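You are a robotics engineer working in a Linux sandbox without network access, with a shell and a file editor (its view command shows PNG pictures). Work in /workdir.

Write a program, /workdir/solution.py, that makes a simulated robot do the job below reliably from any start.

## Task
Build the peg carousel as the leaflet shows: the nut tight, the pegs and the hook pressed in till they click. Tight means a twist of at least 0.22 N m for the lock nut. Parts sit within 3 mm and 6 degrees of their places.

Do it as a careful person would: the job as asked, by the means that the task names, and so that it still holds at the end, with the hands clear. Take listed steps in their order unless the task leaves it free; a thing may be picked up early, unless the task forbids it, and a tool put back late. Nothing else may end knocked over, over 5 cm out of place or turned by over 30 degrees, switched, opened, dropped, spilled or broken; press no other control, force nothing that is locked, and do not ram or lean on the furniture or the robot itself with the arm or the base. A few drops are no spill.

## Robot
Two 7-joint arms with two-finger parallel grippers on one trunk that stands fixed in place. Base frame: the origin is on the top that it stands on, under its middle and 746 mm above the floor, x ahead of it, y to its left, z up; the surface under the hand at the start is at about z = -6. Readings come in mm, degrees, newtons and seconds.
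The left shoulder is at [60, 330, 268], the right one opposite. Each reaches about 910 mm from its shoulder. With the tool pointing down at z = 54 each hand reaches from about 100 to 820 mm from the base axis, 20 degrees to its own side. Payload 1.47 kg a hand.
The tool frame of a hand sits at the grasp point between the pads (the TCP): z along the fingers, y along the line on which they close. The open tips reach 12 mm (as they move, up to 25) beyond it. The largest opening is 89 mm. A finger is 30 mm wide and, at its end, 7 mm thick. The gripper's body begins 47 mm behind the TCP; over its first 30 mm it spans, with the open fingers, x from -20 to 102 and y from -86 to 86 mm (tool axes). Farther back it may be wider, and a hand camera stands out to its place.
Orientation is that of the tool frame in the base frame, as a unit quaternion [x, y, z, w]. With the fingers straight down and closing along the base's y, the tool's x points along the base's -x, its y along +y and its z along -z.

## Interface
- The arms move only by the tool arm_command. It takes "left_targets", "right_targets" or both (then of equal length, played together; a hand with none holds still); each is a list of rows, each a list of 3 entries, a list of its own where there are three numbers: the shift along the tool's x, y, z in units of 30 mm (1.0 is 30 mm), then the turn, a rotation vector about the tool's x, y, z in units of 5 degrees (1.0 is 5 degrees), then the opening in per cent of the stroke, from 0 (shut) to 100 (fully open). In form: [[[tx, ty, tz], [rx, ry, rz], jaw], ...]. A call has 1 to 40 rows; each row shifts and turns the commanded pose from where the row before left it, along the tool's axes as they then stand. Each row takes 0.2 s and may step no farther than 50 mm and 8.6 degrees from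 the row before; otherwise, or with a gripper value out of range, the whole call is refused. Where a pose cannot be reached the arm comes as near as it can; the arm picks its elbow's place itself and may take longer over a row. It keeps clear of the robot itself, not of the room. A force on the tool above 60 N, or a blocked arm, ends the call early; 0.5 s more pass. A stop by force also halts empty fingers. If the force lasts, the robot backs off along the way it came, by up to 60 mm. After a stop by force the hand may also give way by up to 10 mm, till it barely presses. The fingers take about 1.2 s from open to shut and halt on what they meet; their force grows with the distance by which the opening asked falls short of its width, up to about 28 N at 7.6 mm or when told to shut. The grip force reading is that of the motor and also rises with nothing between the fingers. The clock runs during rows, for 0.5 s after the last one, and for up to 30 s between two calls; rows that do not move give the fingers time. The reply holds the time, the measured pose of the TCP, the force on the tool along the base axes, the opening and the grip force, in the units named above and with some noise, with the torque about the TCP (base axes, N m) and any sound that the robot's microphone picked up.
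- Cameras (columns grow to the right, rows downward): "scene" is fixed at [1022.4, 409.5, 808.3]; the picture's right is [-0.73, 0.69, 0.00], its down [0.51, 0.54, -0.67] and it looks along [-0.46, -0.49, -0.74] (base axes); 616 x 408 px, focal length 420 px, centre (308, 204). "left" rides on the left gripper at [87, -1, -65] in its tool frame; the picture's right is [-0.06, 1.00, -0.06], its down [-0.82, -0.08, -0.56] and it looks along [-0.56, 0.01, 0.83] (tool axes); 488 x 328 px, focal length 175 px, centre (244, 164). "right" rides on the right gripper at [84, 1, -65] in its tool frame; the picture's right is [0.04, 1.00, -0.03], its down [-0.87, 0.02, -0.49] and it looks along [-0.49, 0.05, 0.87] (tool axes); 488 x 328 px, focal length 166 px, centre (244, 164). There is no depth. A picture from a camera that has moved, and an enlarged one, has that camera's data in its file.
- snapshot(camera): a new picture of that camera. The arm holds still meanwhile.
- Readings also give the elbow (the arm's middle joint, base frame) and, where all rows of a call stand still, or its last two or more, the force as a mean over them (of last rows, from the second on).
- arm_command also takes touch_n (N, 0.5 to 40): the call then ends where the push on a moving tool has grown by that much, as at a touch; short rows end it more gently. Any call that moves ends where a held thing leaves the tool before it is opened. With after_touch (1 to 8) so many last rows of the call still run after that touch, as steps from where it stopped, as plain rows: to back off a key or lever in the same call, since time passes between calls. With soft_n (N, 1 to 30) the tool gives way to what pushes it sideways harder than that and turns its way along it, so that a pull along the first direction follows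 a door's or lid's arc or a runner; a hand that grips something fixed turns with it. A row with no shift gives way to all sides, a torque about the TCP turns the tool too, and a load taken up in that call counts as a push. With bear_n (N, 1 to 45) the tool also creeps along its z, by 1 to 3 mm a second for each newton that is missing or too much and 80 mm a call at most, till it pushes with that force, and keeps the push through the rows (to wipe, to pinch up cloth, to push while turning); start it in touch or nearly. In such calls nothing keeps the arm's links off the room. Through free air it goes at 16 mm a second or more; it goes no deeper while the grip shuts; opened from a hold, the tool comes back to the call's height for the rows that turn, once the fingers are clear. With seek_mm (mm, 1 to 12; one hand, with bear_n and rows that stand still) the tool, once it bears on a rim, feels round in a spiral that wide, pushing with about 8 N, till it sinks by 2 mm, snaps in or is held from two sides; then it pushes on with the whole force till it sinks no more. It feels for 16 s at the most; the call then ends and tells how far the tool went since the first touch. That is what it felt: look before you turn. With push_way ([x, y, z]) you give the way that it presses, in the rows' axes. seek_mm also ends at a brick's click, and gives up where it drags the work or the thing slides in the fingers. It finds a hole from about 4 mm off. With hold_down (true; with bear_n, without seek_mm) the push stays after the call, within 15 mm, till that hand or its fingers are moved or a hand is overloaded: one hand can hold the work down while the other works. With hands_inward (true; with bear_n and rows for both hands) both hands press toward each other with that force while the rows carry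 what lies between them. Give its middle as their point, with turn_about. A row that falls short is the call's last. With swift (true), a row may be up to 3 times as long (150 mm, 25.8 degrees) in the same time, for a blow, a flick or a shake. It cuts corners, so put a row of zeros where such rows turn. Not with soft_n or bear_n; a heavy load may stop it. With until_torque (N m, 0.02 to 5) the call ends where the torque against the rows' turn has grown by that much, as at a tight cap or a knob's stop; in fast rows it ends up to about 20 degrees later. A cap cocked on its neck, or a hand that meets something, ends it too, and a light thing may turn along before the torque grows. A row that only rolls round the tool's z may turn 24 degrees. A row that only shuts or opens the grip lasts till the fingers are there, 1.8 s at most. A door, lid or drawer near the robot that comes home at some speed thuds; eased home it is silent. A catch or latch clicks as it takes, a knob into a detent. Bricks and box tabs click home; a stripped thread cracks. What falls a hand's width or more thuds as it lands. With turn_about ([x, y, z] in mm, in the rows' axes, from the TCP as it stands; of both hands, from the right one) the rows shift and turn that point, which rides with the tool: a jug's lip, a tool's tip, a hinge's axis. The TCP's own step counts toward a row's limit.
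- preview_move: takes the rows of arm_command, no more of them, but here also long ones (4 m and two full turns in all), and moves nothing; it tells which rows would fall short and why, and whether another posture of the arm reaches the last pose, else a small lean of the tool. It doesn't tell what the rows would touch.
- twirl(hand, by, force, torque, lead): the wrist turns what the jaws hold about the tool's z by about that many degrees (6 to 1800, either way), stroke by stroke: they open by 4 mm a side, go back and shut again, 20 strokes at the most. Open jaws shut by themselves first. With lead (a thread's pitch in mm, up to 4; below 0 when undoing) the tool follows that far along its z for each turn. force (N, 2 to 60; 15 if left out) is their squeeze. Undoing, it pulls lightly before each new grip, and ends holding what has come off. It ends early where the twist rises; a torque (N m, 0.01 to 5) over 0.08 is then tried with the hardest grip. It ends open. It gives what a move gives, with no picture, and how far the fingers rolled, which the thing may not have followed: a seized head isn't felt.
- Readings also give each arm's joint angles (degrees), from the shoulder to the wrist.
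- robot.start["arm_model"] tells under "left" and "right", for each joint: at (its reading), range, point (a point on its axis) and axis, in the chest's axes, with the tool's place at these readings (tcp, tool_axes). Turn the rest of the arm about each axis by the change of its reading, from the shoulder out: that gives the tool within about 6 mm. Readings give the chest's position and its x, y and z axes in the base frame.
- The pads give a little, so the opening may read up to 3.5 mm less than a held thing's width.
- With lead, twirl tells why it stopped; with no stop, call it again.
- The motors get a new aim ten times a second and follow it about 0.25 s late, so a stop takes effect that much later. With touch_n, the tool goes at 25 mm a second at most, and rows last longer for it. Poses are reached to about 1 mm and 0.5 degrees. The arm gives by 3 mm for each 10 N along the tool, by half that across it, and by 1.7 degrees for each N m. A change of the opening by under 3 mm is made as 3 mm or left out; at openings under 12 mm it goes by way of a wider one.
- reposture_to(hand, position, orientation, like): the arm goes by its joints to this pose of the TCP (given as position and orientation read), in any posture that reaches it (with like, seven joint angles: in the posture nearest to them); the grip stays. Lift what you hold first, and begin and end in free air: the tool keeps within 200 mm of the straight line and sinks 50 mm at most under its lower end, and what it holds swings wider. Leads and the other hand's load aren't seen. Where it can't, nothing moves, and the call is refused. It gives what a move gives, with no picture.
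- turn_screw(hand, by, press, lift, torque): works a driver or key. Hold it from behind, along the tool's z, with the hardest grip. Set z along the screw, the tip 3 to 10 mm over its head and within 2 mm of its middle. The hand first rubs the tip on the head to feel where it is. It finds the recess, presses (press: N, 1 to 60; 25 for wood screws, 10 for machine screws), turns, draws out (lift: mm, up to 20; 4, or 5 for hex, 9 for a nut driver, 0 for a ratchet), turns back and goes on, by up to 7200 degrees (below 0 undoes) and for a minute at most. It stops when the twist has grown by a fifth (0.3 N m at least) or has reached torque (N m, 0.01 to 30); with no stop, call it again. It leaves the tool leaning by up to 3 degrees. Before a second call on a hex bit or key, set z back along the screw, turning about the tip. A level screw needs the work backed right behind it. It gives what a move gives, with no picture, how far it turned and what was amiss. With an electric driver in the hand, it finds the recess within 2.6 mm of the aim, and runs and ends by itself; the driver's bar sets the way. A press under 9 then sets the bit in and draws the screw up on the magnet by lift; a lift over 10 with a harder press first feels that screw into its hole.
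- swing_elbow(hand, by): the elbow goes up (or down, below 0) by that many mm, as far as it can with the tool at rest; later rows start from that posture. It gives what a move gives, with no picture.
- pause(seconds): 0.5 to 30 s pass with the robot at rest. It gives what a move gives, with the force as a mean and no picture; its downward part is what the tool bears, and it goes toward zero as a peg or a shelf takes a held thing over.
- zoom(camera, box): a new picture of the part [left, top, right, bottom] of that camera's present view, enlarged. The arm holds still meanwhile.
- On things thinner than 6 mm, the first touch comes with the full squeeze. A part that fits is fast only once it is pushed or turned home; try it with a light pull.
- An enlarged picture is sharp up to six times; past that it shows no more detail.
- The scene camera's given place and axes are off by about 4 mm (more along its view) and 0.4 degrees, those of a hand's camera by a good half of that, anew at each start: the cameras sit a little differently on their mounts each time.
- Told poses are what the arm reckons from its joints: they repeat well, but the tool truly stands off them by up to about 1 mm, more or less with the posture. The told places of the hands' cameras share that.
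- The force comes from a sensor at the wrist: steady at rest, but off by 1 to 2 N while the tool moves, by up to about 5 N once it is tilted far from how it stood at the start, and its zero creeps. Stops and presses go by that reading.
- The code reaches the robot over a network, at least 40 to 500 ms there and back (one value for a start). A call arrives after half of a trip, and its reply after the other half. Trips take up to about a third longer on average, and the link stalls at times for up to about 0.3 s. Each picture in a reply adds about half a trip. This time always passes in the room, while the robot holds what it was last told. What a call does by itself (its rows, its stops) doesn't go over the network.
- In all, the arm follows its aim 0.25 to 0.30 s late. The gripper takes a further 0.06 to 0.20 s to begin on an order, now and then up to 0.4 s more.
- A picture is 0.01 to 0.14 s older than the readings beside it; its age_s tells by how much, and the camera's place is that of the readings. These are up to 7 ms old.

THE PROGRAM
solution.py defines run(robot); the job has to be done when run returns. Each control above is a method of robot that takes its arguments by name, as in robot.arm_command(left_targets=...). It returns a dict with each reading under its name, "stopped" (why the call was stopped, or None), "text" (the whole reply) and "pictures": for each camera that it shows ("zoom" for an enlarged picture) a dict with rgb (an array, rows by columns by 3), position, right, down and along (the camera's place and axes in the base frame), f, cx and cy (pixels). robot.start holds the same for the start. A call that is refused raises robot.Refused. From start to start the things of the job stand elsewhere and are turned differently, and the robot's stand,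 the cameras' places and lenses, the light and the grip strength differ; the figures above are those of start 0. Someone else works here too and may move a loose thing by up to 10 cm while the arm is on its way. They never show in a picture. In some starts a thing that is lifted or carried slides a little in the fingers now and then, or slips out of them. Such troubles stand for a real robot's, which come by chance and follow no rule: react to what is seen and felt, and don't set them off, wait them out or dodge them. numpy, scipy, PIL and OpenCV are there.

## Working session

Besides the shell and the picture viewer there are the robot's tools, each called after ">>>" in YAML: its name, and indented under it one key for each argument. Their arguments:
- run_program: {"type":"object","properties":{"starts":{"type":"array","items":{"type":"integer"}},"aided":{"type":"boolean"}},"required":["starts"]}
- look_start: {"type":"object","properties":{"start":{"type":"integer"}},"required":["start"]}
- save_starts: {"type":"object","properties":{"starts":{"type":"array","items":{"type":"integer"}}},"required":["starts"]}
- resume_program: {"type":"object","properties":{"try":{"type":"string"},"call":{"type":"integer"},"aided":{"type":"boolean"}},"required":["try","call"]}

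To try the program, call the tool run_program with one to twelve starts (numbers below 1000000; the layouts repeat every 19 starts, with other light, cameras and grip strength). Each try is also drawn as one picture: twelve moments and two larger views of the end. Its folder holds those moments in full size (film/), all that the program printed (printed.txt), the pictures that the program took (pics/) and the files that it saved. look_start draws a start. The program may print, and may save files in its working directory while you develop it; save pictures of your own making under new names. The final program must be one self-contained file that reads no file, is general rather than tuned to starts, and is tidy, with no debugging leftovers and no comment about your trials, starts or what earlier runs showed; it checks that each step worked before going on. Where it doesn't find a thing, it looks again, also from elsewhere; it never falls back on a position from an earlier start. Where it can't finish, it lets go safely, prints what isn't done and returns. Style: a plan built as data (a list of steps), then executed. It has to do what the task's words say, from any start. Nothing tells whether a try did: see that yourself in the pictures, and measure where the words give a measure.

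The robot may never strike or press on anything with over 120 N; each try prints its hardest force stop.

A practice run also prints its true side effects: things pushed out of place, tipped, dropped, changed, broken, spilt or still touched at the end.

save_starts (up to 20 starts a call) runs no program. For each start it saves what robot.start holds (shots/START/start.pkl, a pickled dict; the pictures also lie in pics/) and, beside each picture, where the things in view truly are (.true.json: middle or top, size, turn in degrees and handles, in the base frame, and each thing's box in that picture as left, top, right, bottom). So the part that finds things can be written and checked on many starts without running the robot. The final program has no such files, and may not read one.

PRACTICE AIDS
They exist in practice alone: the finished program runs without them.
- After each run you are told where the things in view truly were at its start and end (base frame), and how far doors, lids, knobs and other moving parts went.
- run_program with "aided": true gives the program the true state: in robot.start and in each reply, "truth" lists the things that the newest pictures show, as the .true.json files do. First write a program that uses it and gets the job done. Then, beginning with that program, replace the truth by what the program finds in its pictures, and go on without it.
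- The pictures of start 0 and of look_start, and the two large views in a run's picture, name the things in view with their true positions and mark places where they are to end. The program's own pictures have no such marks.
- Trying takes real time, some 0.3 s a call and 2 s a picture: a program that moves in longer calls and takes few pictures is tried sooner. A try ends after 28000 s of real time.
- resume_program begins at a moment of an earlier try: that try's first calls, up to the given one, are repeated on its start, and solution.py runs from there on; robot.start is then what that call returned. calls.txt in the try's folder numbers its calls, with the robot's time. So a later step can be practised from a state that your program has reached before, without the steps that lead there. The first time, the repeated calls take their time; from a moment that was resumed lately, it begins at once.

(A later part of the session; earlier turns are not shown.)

```bash
cd /workdir && cmp solution.py tmp/final_037.py && wc -l src/*.py
```

```text
   145 src/a_base.py
   171 src/b_shapes.py
   198 src/c_photo.py
   156 src/d_parts.py
   180 src/e_find.py
   238 src/f_hand.py
   124 src/g_scene.py
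   462 src/h_plan.py
   535 src/i_cell.py
    59 src/j_run.py
  2268 total
```

```bash
cd /workdir && cat src/f_hand.py
```

```text
# ---------------------------------------------------------------- one hand

class Link:
    """The robot, its latest readings and the number of clicks heard so far."""

    def __init__(self, robot):
        self.robot, self.readings, self.clicks = robot, robot.start, 0

    def call(self, name, **arguments):
        try:
            reply = getattr(self.robot, name)(**arguments)
        except self.robot.Refused as reason:
            raise Trouble(f"{name} was refused: {reason}") from None
        if "left_position" in reply:
            self.readings = reply
        self.clicks += any(sound in str(reply.get("heard")) for sound in ("snap", "click"))
        return reply


class Hand:
    """One arm with its gripper and camera.

    load is the part held, with its pose in the tool's frame; exit lists the poses that lead back to free air.
    aim is the pose that it last set out for; shunned lists the aims that ended in a trouble.
    """

    def __init__(self, link, side):
        self.link, self.side, self.sign = link, side, 1 if side == "left" else -1
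        self.chain = Chain(link.readings, side)
        self.shoulder = self.chain.points[0]
        self.first = link.readings["pictures"][side]
        self.mount = inv(self.chain.tool) @ camera_pose(self.first)
        self.arm_error, self.camera_error = np.eye(4), np.eye(4)
        self.white, self.wood = np.full(3, 230.0), None
        self.jaw, self.load, self.exit, self.walls = 100.0, None, [], NOTHING
        self.aim, self.shunned = self.pose, []

    def reading(self, name):
        return np.array(self.link.readings[f"{self.side}_{name}"], float)

    @property
    def pose(self):
        return self.arm_error @ read_pose(self.link.readings, self.side)

    @property
    def width(self):
        return int(round(float(self.reading("gripper_width"))))

    @property
    def joints(self):
        return np.radians(self.reading("joint angles"))

    @property
    def shape(self):
        return self.shape_at(self.pose, self.joints)

    @property
    def plumb(self):
        """The way to push for a force straight down: under load the arm gives way outward."""
        inward = (self.shoulder - self.pose[:3, 3]) * (1, 1, 0)
        return 0.27 * inward / norm(inward) - (0, 0, 0.96)

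    def shape_at(self, tool, joints):
        limbs = (disc(45, 40).at(pose(point)) for point in self.limbs(joints[None])[0])
        return union(union(PALM, fingers(self.width)).at(tool), *limbs)

    def limbs(self, Q):
        """The middles of the balls that fill the arm, for each posture."""
        _, points, axes = self.chain.forward(Q)
        joint, along, far, across, out = LIMBS.T
        return points[:, joint] + self.sign * (out[:, None] * axes[:, across] - far[:, None] * axes[:, along])

    def arm_room(self, obstacles, Q):
        """How near the arm comes to the obstacles. The shoulder's ball cannot dodge them and counts less."""
        limbs = self.limbs(Q)
        gaps = obstacles.distance(limbs, LIMB + 30) - LIMB
        gaps[:, 0] = 9 + gaps[:, 0] / 5
        return np.minimum(gaps, 2 + (self.walls.distance(limbs, LIMB + 60) - LIMB) / 6).min(1)

    def postures(self, tools, obstacles):
        """A posture for each tool pose, and the room that it leaves round the arm (none where it is out of reach)."""
        tools = np.reshape(tools, (-1, 4, 4))
        best, gaps, tight = np.zeros((len(tools), 7)), np.full(len(tools), -np.inf), np.arange(len(tools))
        for swivel in (0, 0.5, -0.5, 0.9):
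            Q, reached = self.chain.solve(tools[tight], swivel)
            found = np.where(reached, self.arm_room(obstacles, Q), -np.inf)
            better = found > gaps[tight] + 1.5
            best[tight[better]], gaps[tight[better]] = Q[better], found[better]
            tight = np.flatnonzero((gaps < 7) & (gaps > -50))
        from_base = norm(tools[:, :2] @ (0, 0, -100, 1) - self.shoulder[:2], axis=1)
        return best, np.minimum(gaps, (from_base - 160) / 5)

    def effort(self, tools, obstacles):
        """A cost of tool poses, for stretched joints and the way there; infinite where the arm cannot be."""
        Q, gaps = self.postures(tools, obstacles)
        base, shoulder, _, elbow, _, wrist, roll = np.degrees(np.abs(Q)).T
        stretch = [base - 75, shoulder - 62, 45 - elbow, elbow - 150, 1.5 * (25 - wrist), 0.6 * (roll - 135)]
        cost = np.maximum(stretch, 0).sum(0) / 15 + 3 * nearness(gaps, 8) + 0.25 * np.abs(Q - self.joints).max(1)
        for aim in self.shunned:
            cost += 3 * (norm((np.reshape(tools, (-1, 4, 4)) - aim) * (200, 200, 200, 1), axis=(1, 2)) < 110)
        return np.where(gaps > 2, cost, np.inf)

    def checked(self, reply, may_stop=False):
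        """Whether the call was stopped; a lost part or a stop that was not asked for is a trouble."""
        if self.load and self.width < 3:
            lost, self.load = self.load, None
            raise Trouble(f"the {lost.kind.name} slipped out of the fingers")
        if reply["stopped"] and not may_stop:
            raise Trouble(f"the {self.side} arm was stopped: {reply['stopped']}")
        return bool(reply["stopped"])

    def play(self, steps, **options):
        """Runs steps (shift and turn in the tool's axes)."""
        rows = [[(step[:3] / 30).tolist(), (step[3:] / 5).tolist(), self.jaw] for step in np.array(steps, float)]
        return self.checked(self.link.call("arm_command", **{self.side + "_targets": rows}, **options), bool(options))

    def move(self, goal, **options):
        """Goes straight to a pose; tells whether a touch ended the move."""
        way = untwist(inv(self.pose) @ goal)
        count = int(max(norm(way[:3]) / 40, norm(way[3:]) / 8)) + 1
        return self.play([np.r_[way[:3] @ twist(way * k / count)[:3, :3], way[3:]] / count for k in range(count)],
                         **options)

    def settle(self, goal, within, **options):
        """Goes to a pose and corrects what the arm lags behind."""
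        for count in range(4):
            way = untwist(inv(self.pose) @ goal)
            if max(norm(way[:3]), norm(way[3:])) < within:
                break
            if count > 1 and norm(way[:3]) > 12:
                raise Trouble(f"the {self.side} arm falls short")
            if self.move(goal if norm(way) > 3 else self.pose @ twist(0.7 * way), **options):
                return True
        return False

    def roll(self, angle, pace, **options):
        """Turns about the tool's z, by at most so many degrees a row."""
        count = int(np.ceil(abs(angle) / pace))
        return count > 0 and self.play([(0, 0, 0, 0, 0, angle / count)] * count, **options)

    def wrench(self, torque, zero):
        """Turns on in small steps till this twist (N m) lasts for two of them; returns the greatest twist that did."""
        felt = [0, 0]
        while len(felt) < 30 and min(felt[-2:]) < torque:
            self.roll(1.5, 1.5)
            felt.append(abs(self.reading("torque")[2] - zero))
        note(1, 'wrench', np.array(felt))
        return max(map(min, felt, felt[1:]))

    def enter(self, way):
        """Feels along a way from free air to a grip."""
        self.settle(way[0], 1.5)
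        for here, goal in zip(way, way[1:]):
            self.exit.insert(0, here)
            self.settle(goal, 0.6, touch_n=5)
            if norm(self.pose[:3, 3] - goal[:3, 3]) > 3:
                raise Trouble(f"the {self.side} hand met something on its way")

    def rest_on(self, tool, force):
        """Comes down and shuts the fingers till their tips touch a part; with a force, they then hold it down."""
        self.enter([self.pose, shift(z=2) @ tool])
        self.open(0)
        self.move(shift(z=-4) @ tool, touch_n=3)
        if force:
            self.play(np.zeros((3, 6)), bear_n=force, hold_down=True, push_way=(self.plumb @ tool[:3, :3]).tolist())

    def leave(self):
        """Goes back to free air."""
        while self.exit:
            goal = self.exit.pop(0)
            sideways = norm((goal - self.pose)[:2, 3]) > 10
            if self.settle(goal, 4, touch_n=7 if sideways else 14) and self.load:
                raise Trouble(f"the {self.load.kind.name} is caught")

    def jump(self, goal, joints, splits=2):
        """Swings to a posture by the joints, in two halves if the robot does not take it as one."""
        half = (self.joints + joints) / 2
        between, told = self.chain.forward(half[None])[0][0], inv(self.arm_error) @ goal
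        try:
            reply = self.link.call("reposture_to", hand=self.side, position=told[:3, 3].tolist(),
                                   orientation=Rotation.from_matrix(told[:3, :3]).as_quat().tolist(),
                                   like=np.degrees(joints).tolist())
        except Trouble:
            note(1, 'split', np.degrees(self.joints), np.degrees(joints), self.pose[:3, 3], between[:3, 3], goal[:3, 3])
            if not splits:
                raise
            self.jump(between, half, splits - 1)
            self.jump(goal, joints, splits - 1)
        else:
            self.checked(reply)

    def open(self, width):
        self.load = None
        if abs(self.jaw * STROKE / 100 - width) > 1:
            self.jaw = float(min(100, 100 * width / STROKE))
            self.play([np.zeros(6)])

    def grasp(self, part, pinch):
        """Shuts the fingers on a part, and checks by their opening that they hold it as meant."""
        self.open(0)
        if not -3.5 <= self.width - pinch.width <= (7 if pinch.is_round and pinch.width < 10 else 2.5):
            found = self.width
            self.open(max(found, pinch.width) + 10)
            raise Trouble(f"the fingers shut to {found} mm on the {part.kind.name}, not {pinch.width} mm")
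        self.load = Part(part.kind, squared(inv(self.pose) @ part.T, pinch), pinch)

    def facing(self, point, distance, azimuth, polar, spin=0.0, gaze=20.0):
        """The tool pose whose camera sees a point from that direction, gaze degrees off the tool's z."""
        sight = pose(point) @ turn(z=azimuth) @ turn(y=polar) @ shift(z=distance) @ turn(x=180)
        return sight @ turn(z=spin) @ turn(y=gaze) @ pose(-self.mount[:3, 3])

    def view(self, tool):
        """The camera's whole view at a tool pose, with the fingers in it."""
        return Photo(self.first["rgb"], self.first["f"], (self.first["cx"], self.first["cy"]),
                     tool @ self.mount @ self.camera_error, screens=union(PALM[:1], fingers(self.width)).at(tool))

    def photograph(self, points, tiles=1, margin=15):
        """An enlarged picture that holds the points, put together from tiles by tiles pictures."""
        view = self.view(self.pose)
        pixels, border = view.project(points), margin * view.scale(points)[:, None]
        pixels = np.clip(np.r_[pixels - border, pixels + border], 0, view.size)
        zoom = min(6.0, tiles * (view.size / (np.ptp(pixels, axis=0) + 1e-6)).min())
        tile = view.size / max(zoom, tiles + 0.02)
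        corner = np.clip((pixels.min(0) + pixels.max(0) - tiles * tile) / 2, 0, view.size - tiles * tile - 1e-6)
        f, centre = view.f * view.size[0] / tile[0], (view.centre + 0.5 - corner) * view.size / tile
        pieces = []
        for row, column in product(range(tiles), repeat=2):
            low = corner + tile * (column, row)
            picture = self.link.call("zoom", camera=self.side, box=np.r_[low, low + tile].tolist())["pictures"]["zoom"]
            k = f / picture["f"]
            offset = centre - 0.5 - view.size * (column, row) - k * (np.array([picture["cx"], picture["cy"]]) - 0.5)
            pieces.append(cv2.warpAffine(picture["rgb"], np.c_[k * np.eye(2), offset], view.size.tolist(),
                                         borderMode=cv2.BORDER_REPLICATE))
        rgb = np.vstack([np.hstack(pieces[k:k + tiles]) for k in range(0, len(pieces), tiles)])
        return Photo(rgb, f, centre, self.arm_error @ camera_pose(picture) @ self.camera_error,
                     self.white, self.wood, view.screens)
```

```bash
cd /workdir && cat src/h_plan.py
```

```text
# ---------------------------------------------------------------- planning grips and ways

# way: the poses from free air to the tool's pose; exit: those that lead back to free air.
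Reach = namedtuple("Reach", "cost hand load opening way exit")

MOST_TILT = 66
HANDOVER_COST = 4
STANDOFF, HOVER = 55, 30
ASTRIDE = 46          # the opening with which the fingers come down round an arm's end
LAST_ARM = (ARM, 0)   # the seat of the arm that points at the rack, and is borrowed to rake with


def cheapest(costs, groups, each=1):
    """Indices by rising cost, with at most so many from each group."""
    order = np.lexsort((costs, groups))
    order = order[np.arange(len(order)) - np.searchsorted(groups[order], groups[order]) < each]
    return order[np.argsort(costs[order])]


def trace(way):
    """Closely spaced poses along a way, without its first."""
    return np.concatenate([line(a, b, 6)[1:] for a, b in zip(way, way[1:])])


def room(obstacles, tools, width, load=None):
    """For each tool pose, how near the gripper and its load come to the obstacles."""
    points, palm = hand_points(width)
    points = points if load is None else np.r_[points, load.skin]
    return np.minimum(obstacles.clearance(tools, points), obstacles.clearance(tools, palm, 25) - 5)


def lays(load, most_tilt):
    """The tool poses that lay a load on the mat at the board's origin; first those from which it has least to fall."""
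    kind, found = load.kind, []
    for stance, spin in product(kind.stances, kind.spins if kind.is_round else [0]):
        T = stance @ turn(z=spin) @ pose(-kind.middle)
        pointing = (T @ inv(load.T))[:3, 2]
        askew = max(arccos(-pointing[2]) - most_tilt, 0)
        T = turn(y=askew) @ turn(z=-heading(pointing)) @ T
        tool = shift(z=MAT_TOP - apply(T, kind.skin)[:, 2].min()) @ T @ inv(load.T)
        drop = max(0, *(1 - room(GROUND, tool, load.pinch.width + extra)[0] for extra in (0, OPENINGS[0])))
        cost = drop + apply(tool, load.middle)[2] + arccos(-tool[2, 2]) / 15 + 2 * askew * (kind is HOOK)
        found.append((cost, shift(z=drop) @ tool))
    return [tool for _, tool in sorted(found, key=lambda item: item[0])]


class Planner:
    """Chooses grips, postures and ways that are clear of all that the scene holds."""

    def __init__(self, scene, hands):
        self.scene, self.hands = scene, hands

    def other(self, hand):
        return self.hands[hand is self.hands[0]]

    def by_side(self, part):
        """Both hands, first the one on the part's side."""
        return sorted(self.hands, key=lambda hand: -hand.sign * apply(inv(self.scene.board), part.middle)[0])

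    def obstacles(self, hand, *but):
        return union(self.scene.things(*but), self.other(hand).shape)

    def body(self, hand, tool):
        """The room that a hand and its arm would take at a pose."""
        return hand.shape_at(tool, hand.postures(tool, self.scene.things())[0][0])

    def without(self, parts, *added):
        """A planner for the scene as it will be once these loose parts are gone, and any others have come."""
        cleared = copy(self.scene)
        cleared.loose = [part for part in cleared.loose if part not in parts] + list(added)
        return Planner(cleared, self.hands)

    def route(self, hand, goal):
        """Two poses, above the hand and above the goal, between which the arm can swing; and its last posture."""
        obstacles, here = self.obstacles(hand), hand.pose
        least = min(0, hand.arm_room(obstacles, hand.joints[None])[0] - 3)
        levels = self.scene.board[2, 3] + np.array([-99, 90, 150, 220, 300])
        for margin, back, level, pull in product((16, 8), (0, 90), levels, (0, 0.15, 0.3)):
            ends = [pose((hand.shoulder - T[:3, 3]) * (pull, pull, 0) * (level > T[2, 3]))
                    @ shift(z=max(level - T[2, 3], 0)) @ T for T in np.array([here, goal]) @ shift(z=-back)]
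            Q, free = hand.postures(ends, obstacles)
            Q[:1] = hand.chain.follow(hand.joints, ends[:1])
            if np.allclose(ends[0], here):
                Q[0], free[0] = hand.joints, 1
            if free.min() <= least:
                continue
            swing = np.linspace(*Q, int(np.abs((Q[1] - Q[0]) * (20, 20, 10, 15, 8, 8, 4)).max()) + 3)
            path = np.r_[line(here, ends[0], 20), hand.chain.forward(swing)[0][1:-1], line(ends[1], goal, 20)]
            gaps = room(obstacles, path, hand.width, hand.load)
            gone = np.r_[0, np.cumsum(norm(np.diff(path[:, :3] * (60, 60, 60, 1), axis=0), axis=(1, 2)))]
            wanted = np.minimum(gaps[0] + 0.05 * gone, gaps[-1] + 0.05 * (gone[-1] - gone)).clip(max=margin) - 2
            if (gaps > wanted).all() and hand.arm_room(obstacles, np.r_[swing, hand.chain.follow(Q[1], [goal])]).min() > least:
                return *ends, Q[1]
        return None

    def post(self, hand):
        """The pose, out of the other hand's way, from which a hand watches the carousel."""
        things, angles = self.scene.things(), lattice((490, 450, 410), (78, 66, 90, 102), (58, 50, 42))
        tools = np.array([hand.facing(self.scene.board[:3, 3], *some) for some in angles * (1, hand.sign, 1)])
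        gaps = np.minimum(hand.postures(tools, things)[1], room(things, tools, hand.width) / 2)
        return tools[np.argmin(np.abs(angles - angles[0]) @ (0.03, 0.05, 0.1) + 8 * nearness(gaps, 8) + 99 * (gaps <= 0))]

    def sidestep(self, hand):
        """The end of a short straight move that gives a hand more room and brings it nearer to its post."""
        obstacles, post = self.obstacles(hand), self.post(hand)

        def worth(end):
            path = line(hand.pose, end, 8)[1:]
            gaps = np.minimum(room(obstacles, path, hand.width, hand.load), 2 * hand.postures(path, obstacles)[1])
            return 5 * min(gaps.min(), 3) + gaps[-1] - norm((end - post)[:3, 3]) / 10

        return max((pose(apply(turn(z=yaw), (60, 0, rise))) @ hand.pose
                    for yaw, rise in product(range(0, 360, 30), (-15, 0, 60))), key=worth)

    def beside(self, hand, part):
        """What a hand has to keep clear of at a part, with the other hand at its post."""
        return union(self.scene.things(part), self.body(self.other(hand), self.post(self.other(hand))))

    def vantage(self, hand, points, distance, earlier):
        """The tool pose whose camera best shows what the earlier photos show little of, or from one side only."""
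        things, middle = self.scene.things(), points.mean(0)
        screens = things[things.distances(points).min(1) > -1]
        angles = lattice(range(0, 360, 30), (12, 30, 45, 58), (0, 90, 180, 270), (14, 35))
        tools = np.array([hand.facing(middle, distance, *some) for some in angles])
        obstacles = self.obstacles(hand)
        costs = hand.effort(tools, obstacles) + angles[:, 1] / 20
        usable = np.flatnonzero((costs < 9) & (obstacles.clearance(tools, hand_outposts(hand.width), 50) > 45))
        usable = usable[cheapest(costs[usable], usable // 8, 2)]
        if len(usable) == 0:
            raise Trouble(f"the {hand.side} hand has no place to look from")
        worth = np.array([hand.view(tools[k]).behind(screens).sees(points) for k in usable], float)
        sights = (tools[usable] @ hand.mount)[:, :3, 3] - middle
        for photo in earlier:
            sight = photo.T[:3, 3] - middle
            apart = arccos(sights @ sight / distance / norm(sight))
            worth *= np.where(photo.behind(screens).sees(points), 0.05 + 0.45 * (apart[:, None] / 60).clip(max=1), 1)
        return tools[usable[np.argmax(np.log(worth.sum(1) + 1e-9) - 0.08 * costs[usable])]]

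    def seating(self, hand, load, seat):
        """The pose of the part at its seat in which this hand best brings it there, if there is one."""
        if load.pinch is not load.kind.pinches[0] or arccos(-load.T[2, 2]) > load.kind.lean + 10:
            return None
        places = np.array([seat @ turn(z=spin) for spin in load.kind.spins])
        tools, obstacles = places @ inv(load.T), self.scene.things()
        costs = np.maximum(*(hand.effort(shift(z=z) @ tools, obstacles) for z in (0, load.kind.entry + 30)))
        gaps = np.minimum(*(room(obstacles, tools, load.pinch.width + extra) for extra in (0, RELEASE)))
        costs += np.where(gaps > 0.3, 2 * nearness(gaps, 4), np.inf)
        return places[costs.argmin()] if np.isfinite(costs.min()) else None

    def meeting(self, giver, load, seat):
        """Where the giver holds its load out, and the other hand's reach for a grip that can seat it."""
        taker, kind, table = self.other(giver), load.kind, grips(load.kind)
        body = union(PALM, fingers(load.pinch.width), fingers(load.pinch.width + OPENINGS[0]))
        frames = [load.T @ turn(z=spin) for spin in (range(0, 180, 30) if kind.is_round else [0])]
        frame, grip = lattice(range(len(frames)), np.flatnonzero(table.seats)).astype(int).T
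        tools = np.array(frames)[frame] @ table.tools[grip]
        opening = kind.pinches[0].width + OPENINGS[0]
        gaps = body.clearance(tools, hand_outposts(opening))
        costs = table.costs[grip] + arccos(-table.tools[grip, 2, 2]) / 20 + 3 * nearness(gaps, 8) + 99 * (gaps < 2)
        tried = 0
        for k in cheapest(costs, 10000 * frame + table.groups[grip])[:30]:
            taken = Part(kind, inv(table.tools[grip[k]]), kind.pinches[0])
            path = line(tools[k] @ shift(z=-STANDOFF), tools[k], 12)
            if room(body, path, opening).min() < 2 or room(body, tools[k], taken.pinch.width)[0] < 2:
                continue
            tried += 1
            if tried < 9 and self.seating(taker, taken, seat) is not None:
                place = self.meeting_place(giver, load, path)
                if place is not None:
                    return place, Reach(costs[k], taker, taken, opening, place @ path[[0, -1]], [])
        return None

    def meeting_place(self, giver, load, path):
        """A pose of the giver, low and beside the carousel, at which the taker can follow a path in its frame."""
        taker, board, things = self.other(giver), self.scene.board, self.scene.things()
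        across = Rotation.align_vectors([(0, giver.sign, 0)], [path[0, :3, 2] - (0, 0, 1)])[0].as_matrix()
        turns = np.array([turn(z=yaw) @ turn(x=tilt) @ turn(y=roll) @ pose(axes=across)
                          for yaw, tilt, roll in product((-50, -25, 0, 25, 50), (-25, 0, 25), range(0, 360, 20))])
        turns = turns[(turns[:, 2, 2] < 0.2) & ((turns @ path[0])[:, 2, 2] < 0.2)]
        spots = lattice((-160, 160), (-90, 0), (20, 70, 130))
        places = np.concatenate([pose(spot) @ turns for spot in apply(board, spots)])
        costs = giver.effort(places, things) + (places[:, 2, 3] - board[2, 3]) / 80
        for hand, T in ((taker, path[0]), (taker, path[-1]), (giver, shift(z=-STANDOFF))):
            best = np.argsort(costs)[:len(costs) // 2]
            places, costs = places[best], costs[best] + hand.effort(places[best] @ T, things) / 2
        for place in places[np.argsort(costs)[:np.isfinite(costs).sum()]]:
            if (room(things, [place, place @ shift(z=-STANDOFF)], 50, load).min() > 15
                    and room(things, place @ path[[0, -1]], 50).min() > 15
                    and taker.postures(place @ path[-1], self.body(giver, place))[1] > 7):
                return place
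        return None

    def reaches(self, hand, part, allowed=True):
        """The ways in which a hand can take a part up with the grips allowed, best first."""
        kind, table, obstacles = part.kind, grips(part.kind), self.beside(hand, part)
        spins = [0]
        if kind.is_round:
            lying = heading(part.T[2]) + np.array([0, -12, 12, -25, 25, -40, 40])
            spins = lying if abs(part.T[2, 2]) < 0.9 else range(0, 180, 15)
        frames = [[part.T @ turn(z=spin)] * len(kind.pinches) for spin in spins]
        frames.insert(0, [levelled(frames[0][0], pinch) for pinch in kind.pinches])
        tools = np.array(frames)[:, table.pinches] @ table.tools
        frame, grip = np.nonzero((arccos(-tools[..., 2, 2]) < MOST_TILT) & allowed)
        tools, groups = tools[frame, grip], 10000 * frame + table.groups[grip]
        near = obstacles[obstacles.distances(part.middle)[:, 0] < 160]
        gaps = np.zeros(len(tools))
        for index, pinch in enumerate(kind.pinches):
            for points in (hand_outposts(pinch.width)[:8:3], hand_outposts(pinch.width + OPENINGS[-1])):
                some = (table.pinches[grip] == index) & (gaps >= 0)
                gaps[some] = near.clearance(tools[some], points, 6) - 1
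        free = np.flatnonzero(gaps > 0)
        costs = table.costs[grip] + arccos(-tools[:, 2, 2]) / 30 + 2 * nearness(gaps, 3) + 2 * (frame == 0)
        free = free[cheapest(costs[free], groups[free], 3)]
        free = free[obstacles.clearance(tools[free], PALM_POINTS, 7) > 6]
        costs[free] += hand.effort(tools[free], obstacles)
        exits = self.exits(part, obstacles)
        for k in sorted(free[np.isfinite(costs[free])], key=costs.__getitem__)[:60]:
            load = Part(kind, inv(table.tools[grip[k]]), kind.pinches[table.pinches[grip[k]]])
            found = self.ways(hand, tools[k], load.pinch.width, part, obstacles, exits)
            if found:
                yield Reach(costs[k], hand, load, *found)

    def exits(self, part, obstacles):
        """The series of shifts by which a part itself can come away: straight up, or first a little up and aside."""
        gaps = obstacles.distances(part.skin).min(1)
        touching, around = obstacles[(gaps > -2) & (gaps < 1.5)], obstacles[(gaps >= 1.5) & (gaps < 120)]
        sideways = [(self.scene.board @ turn(z=yaw))[:3, 0] for yaw in range(0, 360, 45) if not part.racked]
        series = [[(0, 0, 70)]] + [[(0, 0, z), far * way + (0, 0, z), far * way + (0, 0, 70)]
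                                   for far, way, z in product((20, 45, 75), sideways, (4, 23))]
        free = []
        for shifts in series:
            path = trace([pose()] + [pose(step) for step in shifts])
            if around.clearance(path, part.skin).min() > 0.5 and (
                    part.racked or touching.clearance(path, part.skin).min() > -2.5):
                free.append(shifts)
        return free

    def ways(self, hand, tool, width, part, obstacles, exits):
        """The opening, the way in and the way out for a grip, if it has them."""
        def first_free(series, things, opening):
            for shifts in series:
                way = np.array([tool] + [pose(step) @ tool for step in shifts])
                path = trace(way)
                if (things.clearance(path, hand_outposts(opening)).min() > 0.7 and room(things, path, opening).min() > 0.7
                        and np.isfinite(hand.effort(way, obstacles)).all()):
                    return way
            return None

        for opening in (min(width + extra, int(STROKE)) for extra in OPENINGS):
            if room(obstacles, tool, opening)[0] > 0.9 and room(obstacles, tool, width)[0] > 0.9:
                way_in = first_free([[-70 * tool[:3, 2]], [(0, 0, 70)], *exits], union(obstacles, part.bulk), opening)
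                way_out = None if way_in is None else first_free(exits, obstacles, width)
                if way_out is not None:
                    return opening, way_in[::-1], way_out[1:]
        return None

    def pick(self, part, seat=None):
        """The best reach for a part: to seat it with the same hand, else with the other, else to lay it elsewhere."""
        table, fallback = grips(part.kind), None
        for hand in self.by_side(part):
            best = next(self.reaches(hand, part), None)
            fallback = fallback or best
            if best and seat is None:
                break
            if best:
                direct = next((reach for reach in islice(self.reaches(hand, part, table.seats), 25)
                               if self.seating(hand, reach.load, seat) is not None), None)
                if direct and direct.cost < best.cost + HANDOVER_COST:
                    return direct
                passed = next((reach for reach in islice(self.reaches(hand, part, table.passes), 5)
                               if self.meeting(hand, reach.load, seat)), None)
                if passed or direct:
                    return passed or direct
        return fallback

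    def easiest(self, parts):
        """Of parts of one kind, the one to take next: upright arms first, but lying pegs while there is most room."""
        order = sorted(parts, key=lambda part: (part.misses // 2, round(part.T[2, 2]) * (-1 if part.kind is ARM else 1),
                                                part.racked * norm(part.middle - self.scene.hub[:3, 3])))
        return next((part for part in order if self.pick(part)), order[0])

    def is_trapped(self, part):
        """Whether a part cannot be taken up, whichever others are taken first."""
        left = [other for other in self.scene.loose if not other.racked and other.bulk.distance(part.skin, 80).min() < 80]
        while part in left:
            planner = self.without(self.scene.loose, *left)
            free = next((other for other in sorted(left, key=lambda other: other is not part) if planner.pick(other)), None)
            if free is None:
                return True
            left.remove(free)
        return False

    def in_the_way(self, part, means):
        """A neighbour to lay aside: one of the fewest without which the means get at a part, else one beyond them."""
        gaps = {other: other.bulk.distance(part.skin, 110).min() + 40 * other.racked for other in self.scene.loose}
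        near = sorted((other for other in gaps if gaps[other] < 110 and other is not part), key=gaps.get)[:7]
        if not means(self.without(near), part):
            return None
        group = next((near[:count] for count in range(len(near)) if means(self.without(near[:count]), part)), near)
        beyond = [other for other in near[len(group):] if not other.racked]
        return next((other for other in group[::-1] + beyond if group and self.pick(other)), None)

    def pulls(self, part):
        """Level shifts that bring a part farther into the open, best first."""
        board, solids, things, found = self.scene.board, self.scene.solids, self.scene.things(part), []
        column = np.r_[part.skin, part.skin + (0, 0, 45)]
        for yaw, far in product(range(0, 360, 30), (35, 55, 80)):
            pull = far * (board @ turn(z=yaw))[:3, 0]
            before, after = (solids[len(GROUND.poses):].distance(column + step, 30).mean() for step in (0, pull))
            tracks = np.linspace(part.skin, part.skin + pull, far // 4) + (0, 0, 3)
            stuck, bumped = ((shape.distance(tracks).min(0) < 0).mean() for shape in (solids, things))
            brink = apply(inv(board), part.skin + pull)[:, 1].min() - TABLE_EDGE
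            found.append((before - after + 80 * stuck + 8 * bumped + far / 12 + 60 * nearness(brink, 70), pull))
        return [pull for cost, pull in sorted(found, key=lambda item: item[0])[:10] if cost < 10]

    def stroke(self, hand, load, part, on_top):
        """The way on which the shut fingers, or the tenon of an arm in them, draw a part along: from behind or on its top.

        It leads over the end of the stroke, over its start and down, and then along the stroke.
        """
        board, things, width = self.scene.board, self.beside(hand, part), load.pinch.width if load else 0
        prongs = [shift(z=ARM.entry) @ inv(load.T)] if load else [on_tiptoe(tilt, 0) for tilt in (0, -25, 25, -45, 45)]
        holds = np.array([pose(axes=board[:3, :3]) @ turn(z=yaw) @ prong for prong in prongs for yaw in range(0, 360, 15)])
        efforts = hand.effort(pose(part.middle) @ holds, things) + arccos(-holds[:, 2, 2]) / 30
        levels = [part.skin[:, 2].max() - board[2, 3] + 2.5] if on_top else [TABLE_TOP + 1.3, MAT_TOP + 1.3]
        spots = lattice(range(-60, 61, 3), range(-60, 61, 3), levels)
        spots = apply(board, spots + apply(inv(board), part.middle) * (1, 1, 0))
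        spots = spots[self.scene.things().distance(spots + (0, 0, 6)) > 7]
        points = np.r_[hand_outposts(width), load.skin[::3]] if load else hand_outposts(width)
        for pull in self.pulls(part):
            ahead = spots[:, None] + np.outer(range(8, 25, 2), pull / norm(pull))
            depths = np.minimum(*(part.bulk.distance(ahead + (0, 0, z)) for z in (2.5, 7))).min(1)
            bites = part.bulk.distance(spots) < 3.5 if on_top else depths < -1.5
            spot, hold = np.nonzero(np.outer(bites, np.isfinite(efforts)))
            costs = efforts[hold] + np.abs(np.cross(spots[spot] - part.middle, pull)[:, 2]) / norm(pull) / 6
            tools = holds[hold]
            tools[:, :3, 3] += spots[spot]
            for some in (points[::12], points[::4], points):
                gaps = np.minimum(self.scene.things()[len(GROUND.poses):].clearance(tools, some, 4),
                                  4 * things.clearance(pose(pull) @ tools, some, 4))
                tools, hold, costs, gaps = [column[gaps > 1.5] for column in (tools, hold, costs, gaps)]
            free = cheapest(costs - gaps, hold, 3)
            for k, lift in product(free[things.clearance(tools[free], PALM_POINTS, 7) > 6][:25], (80, 24, 17)):
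                way = np.array([shift(z=z) @ pose(along * pull) @ tools[k]
                                for along, z in ((1, 90), (1, lift), (0, lift), (0, 0), (1, 0), (1, 90))])
                if (room(things, trace(way), width, load).min() > 0.7 and room(part.bulk, trace(way[:4]), width, load).min() > 1.5
                        and np.isfinite(hand.effort(way, things)).all()):
                    return way[:5]
        return None

    def rakes(self, part):
        """The means to rake a part with, best first: a hand, its reach for an arm if it needs one, and if it bears on top."""
        hands = self.by_side(part)
        yield from ((hand, None, False) for hand in hands)
        if LAST_ARM in self.scene.built and (NUT, 0) not in self.scene.built:
            table, arm = grips(ARM), self.scene.built[LAST_ARM]
            by_eye = (table.pinches == 1) & (table.tools[:, 2, 2] < -0.9)
            far_out = by_eye & (table.tools[:, 0] @ (0, 0, 20, 1) > EYES[1] + 7)
            for allowed in [by_eye] + [far_out & (table.groups == group) for group in np.unique(table.groups[far_out])]:
                yield from ((hands[0], reach, False) for reach in islice(self.reaches(hands[0], arm, allowed), 1))
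        yield from ((hand, None, True) for hand in hands)

    def raking(self, part):
        """The first of these means that has a stroke, and that stroke."""
        for hand, reach, on_top in self.rakes(part):
            way = self.stroke(hand, reach and reach.load, part, on_top)
            if way is not None:
                return hand, reach, on_top, way
        return None

    def resting(self, hand, load):
        """A tool pose that lays the load on a free spot of the mat."""
        board, things, opening = self.scene.board, self.scene.things(), load.pinch.width + OPENINGS[0]
        standing, spots = things[len(GROUND.poses):], lattice(range(-270, 291, 20), range(-100, 101, 20), [0])
        free = np.minimum(standing.distance(apply(board, spots + (0, 0, MAT_TOP + 15)), 80), JIG.distance(spots, 80))
        spots, free = spots[np.argsort(-free)[:40]], -np.sort(-free)[:40]
        for lay in (lay for most_tilt in (55, 35, 15) for lay in lays(load, most_tilt)[:3]):
            tools = np.array([board @ pose(spot) @ turn(z=yaw) @ lay for spot in spots for yaw in range(0, 360, 30)])
            gaps = standing.clearance(tools, np.r_[load.skin[::4], hand_outposts(50), PALM_POINTS[::9]], 30)
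            costs = hand.effort(tools, things) - np.repeat(free, 12) / 20 - gaps / 5
            for k in np.argsort(costs)[:20]:
                path = line(shift(z=4) @ tools[k], shift(z=20) @ tools[k] @ shift(z=-STANDOFF), 10)
                if room(things, path, opening, load).min() > 2 and np.isfinite(costs[k] + hand.effort(path, things)).all():
                    return tools[k]
        raise Trouble(f"there is no free spot for the {load.kind.name}")

    def bearing(self, hand, part, obstacles):
        """A cost, and the stand (hand, part, tool pose) in which the shut fingertips rest on a part from above."""
        spot, width, angles = (0, 0, 12), 0, lattice(range(0, 360, 15), (0, -15, 15, -30, 30))
        if part.kind is HOOK:
            spot, width, angles = (0, 0, 22.5), 6, lattice(HOOK.spins, [0])
        if part.kind is ARM:
            spot, angles = (17, 0, 8), lattice(range(0, 360, 20), (-35, 35, -50, 50))
        top = pose(apply(part.T, spot)) @ turn(z=heading(part.T[:, 0]))
        tools = np.array([top @ turn(z=spin) @ on_tiptoe(tilt, width) for spin, tilt in angles])
        outward, across = (top[:2, 3] - origin[:2] for origin in (hand.shoulder, self.scene.hub[:, 3]))
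        costs = np.maximum(*(hand.effort(shift(z=z) @ tools, obstacles) for z in (0, HOVER))) + np.abs(angles[:, 1]) / 8
        costs += np.abs(tools[:, :2, 1] @ outward) / norm(outward) - tools[:, :2, 0] @ across / 200 + norm(outward) / 100
        costs[room(obstacles, tools, width) < 2] = np.inf
        return costs.min(), (hand, part, tools[costs.argmin()])

    def holding_down(self, part, busy, tool):
        """The same for the other hand, while the busy one works round a pose."""
        body = self.body(busy, tool)
        taken = [body.at(pose(offset)) for offset in lattice((-15, 15), (-15, 15), (-HOVER, HOVER))]
        return self.bearing(self.other(busy), part, union(self.scene.things(part), *taken))

    def pressing(self, part, counterparts):
        """The stands of the hands: one on any of the counterparts, to hold it down, and then one on the part."""
        options = []
        for hand in self.hands:
            cost, stand = self.bearing(hand, part, self.scene.things(part))
            for counterpart in counterparts:
                extra, hold = self.holding_down(counterpart, hand, stand[2])
                options.append((cost + extra / 2 - norm(counterpart.middle - part.middle) / 15, [hold, stand]))
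            if not counterparts:
                options.append((cost, [stand]))
        cost, stands = min(options, key=lambda option: option[0])
        if not np.isfinite(cost):
            raise Trouble(f"no hand can press the {part.kind.name}")
        note(1, 'pressing', [(hand.side, round(arccos(-tool[2, 2]))) for hand, _, tool in stands], cost)
        return stands

    def screwing(self):
        """The hand that turns the nut and its pose at the middle of a stroke; the other's pose astride an arm's end."""
        scene, options = self.scene, []
        sweep = union(disc(114, (95, 175)), disc(64, (55, 350))).at(scene.hub)
        for hand in self.hands:
            outward = heading(scene.hub[:3, 3] - hand.shoulder)
            middle = pose(scene.built[NUT, 0].T[:3, 3] + (0, 0, 5 + tip(36))) @ turn(z=outward + 180) @ DOWN
            turning = hand.effort(middle, scene.things())[0] + norm(middle[:3, 3] - hand.shoulder) / 200
            for arm in scene.arms.values():
                tools = np.array([arm.T @ shift(EYES[1], 0, 4) @ DOWN @ turn(y=tilt) @ shift(z=-12) @ turn(z=flip)
                                  for tilt, flip in product((40, 50, 60, 68), (0, 180))])
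                gaps = np.minimum(room(sweep, tools, 40), 4 * room(scene.things(arm), tools, 40))
                costs = np.maximum(*(self.other(hand).effort(tools @ shift(z=-z), union(sweep, scene.things()))
                                     for z in (0, STANDOFF))) + np.where(gaps > 4, 4 * nearness(gaps, 16), np.inf)
                options.append((turning + costs.min(), hand, middle, tools[costs.argmin()]))
        cost, *choice = min(options, key=lambda option: option[0])
        if not np.isfinite(cost):
            raise Trouble("no hand can steady the carousel")
        return choice

    def straightening(self, spoke):
        """One hand's stand across the hub from an arm; the other's pose astride its outer eye, in its seat's frame."""
        scene, options = self.scene, []
        things = scene.things(scene.arms[spoke], scene.built[RED, spoke])
        for hand, tilt, flip in product(self.hands, (0, 20, 40), (0, 180)):
            astride = shift(EYES[1], 0, 1) @ DOWN @ turn(y=tilt) @ shift(z=-tip(25)) @ turn(z=flip)
            way = scene.seat(ARM, spoke) @ line(astride, astride @ shift(z=-STANDOFF), 30)
            gap = room(things, way, ASTRIDE).min()
            cost = hand.effort(way, things).max() + norm(way[0, :3, 3] - hand.shoulder) / 60 + tilt / 15
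            if gap > 4 and np.isfinite(cost):
                options.append((cost + 4 * nearness(gap, 15), hand, astride, way[0]))
        for _, hand, astride, tool in sorted(options, key=lambda option: option[0]):
            cost, hold = min((self.holding_down(scene.arms[(spoke + k) % 6], hand, tool) for k in (2, 3, 4)),
                             key=lambda option: option[0])
            if np.isfinite(cost):
                return hold, astride
        raise Trouble("the hands cannot get at the arm")
```

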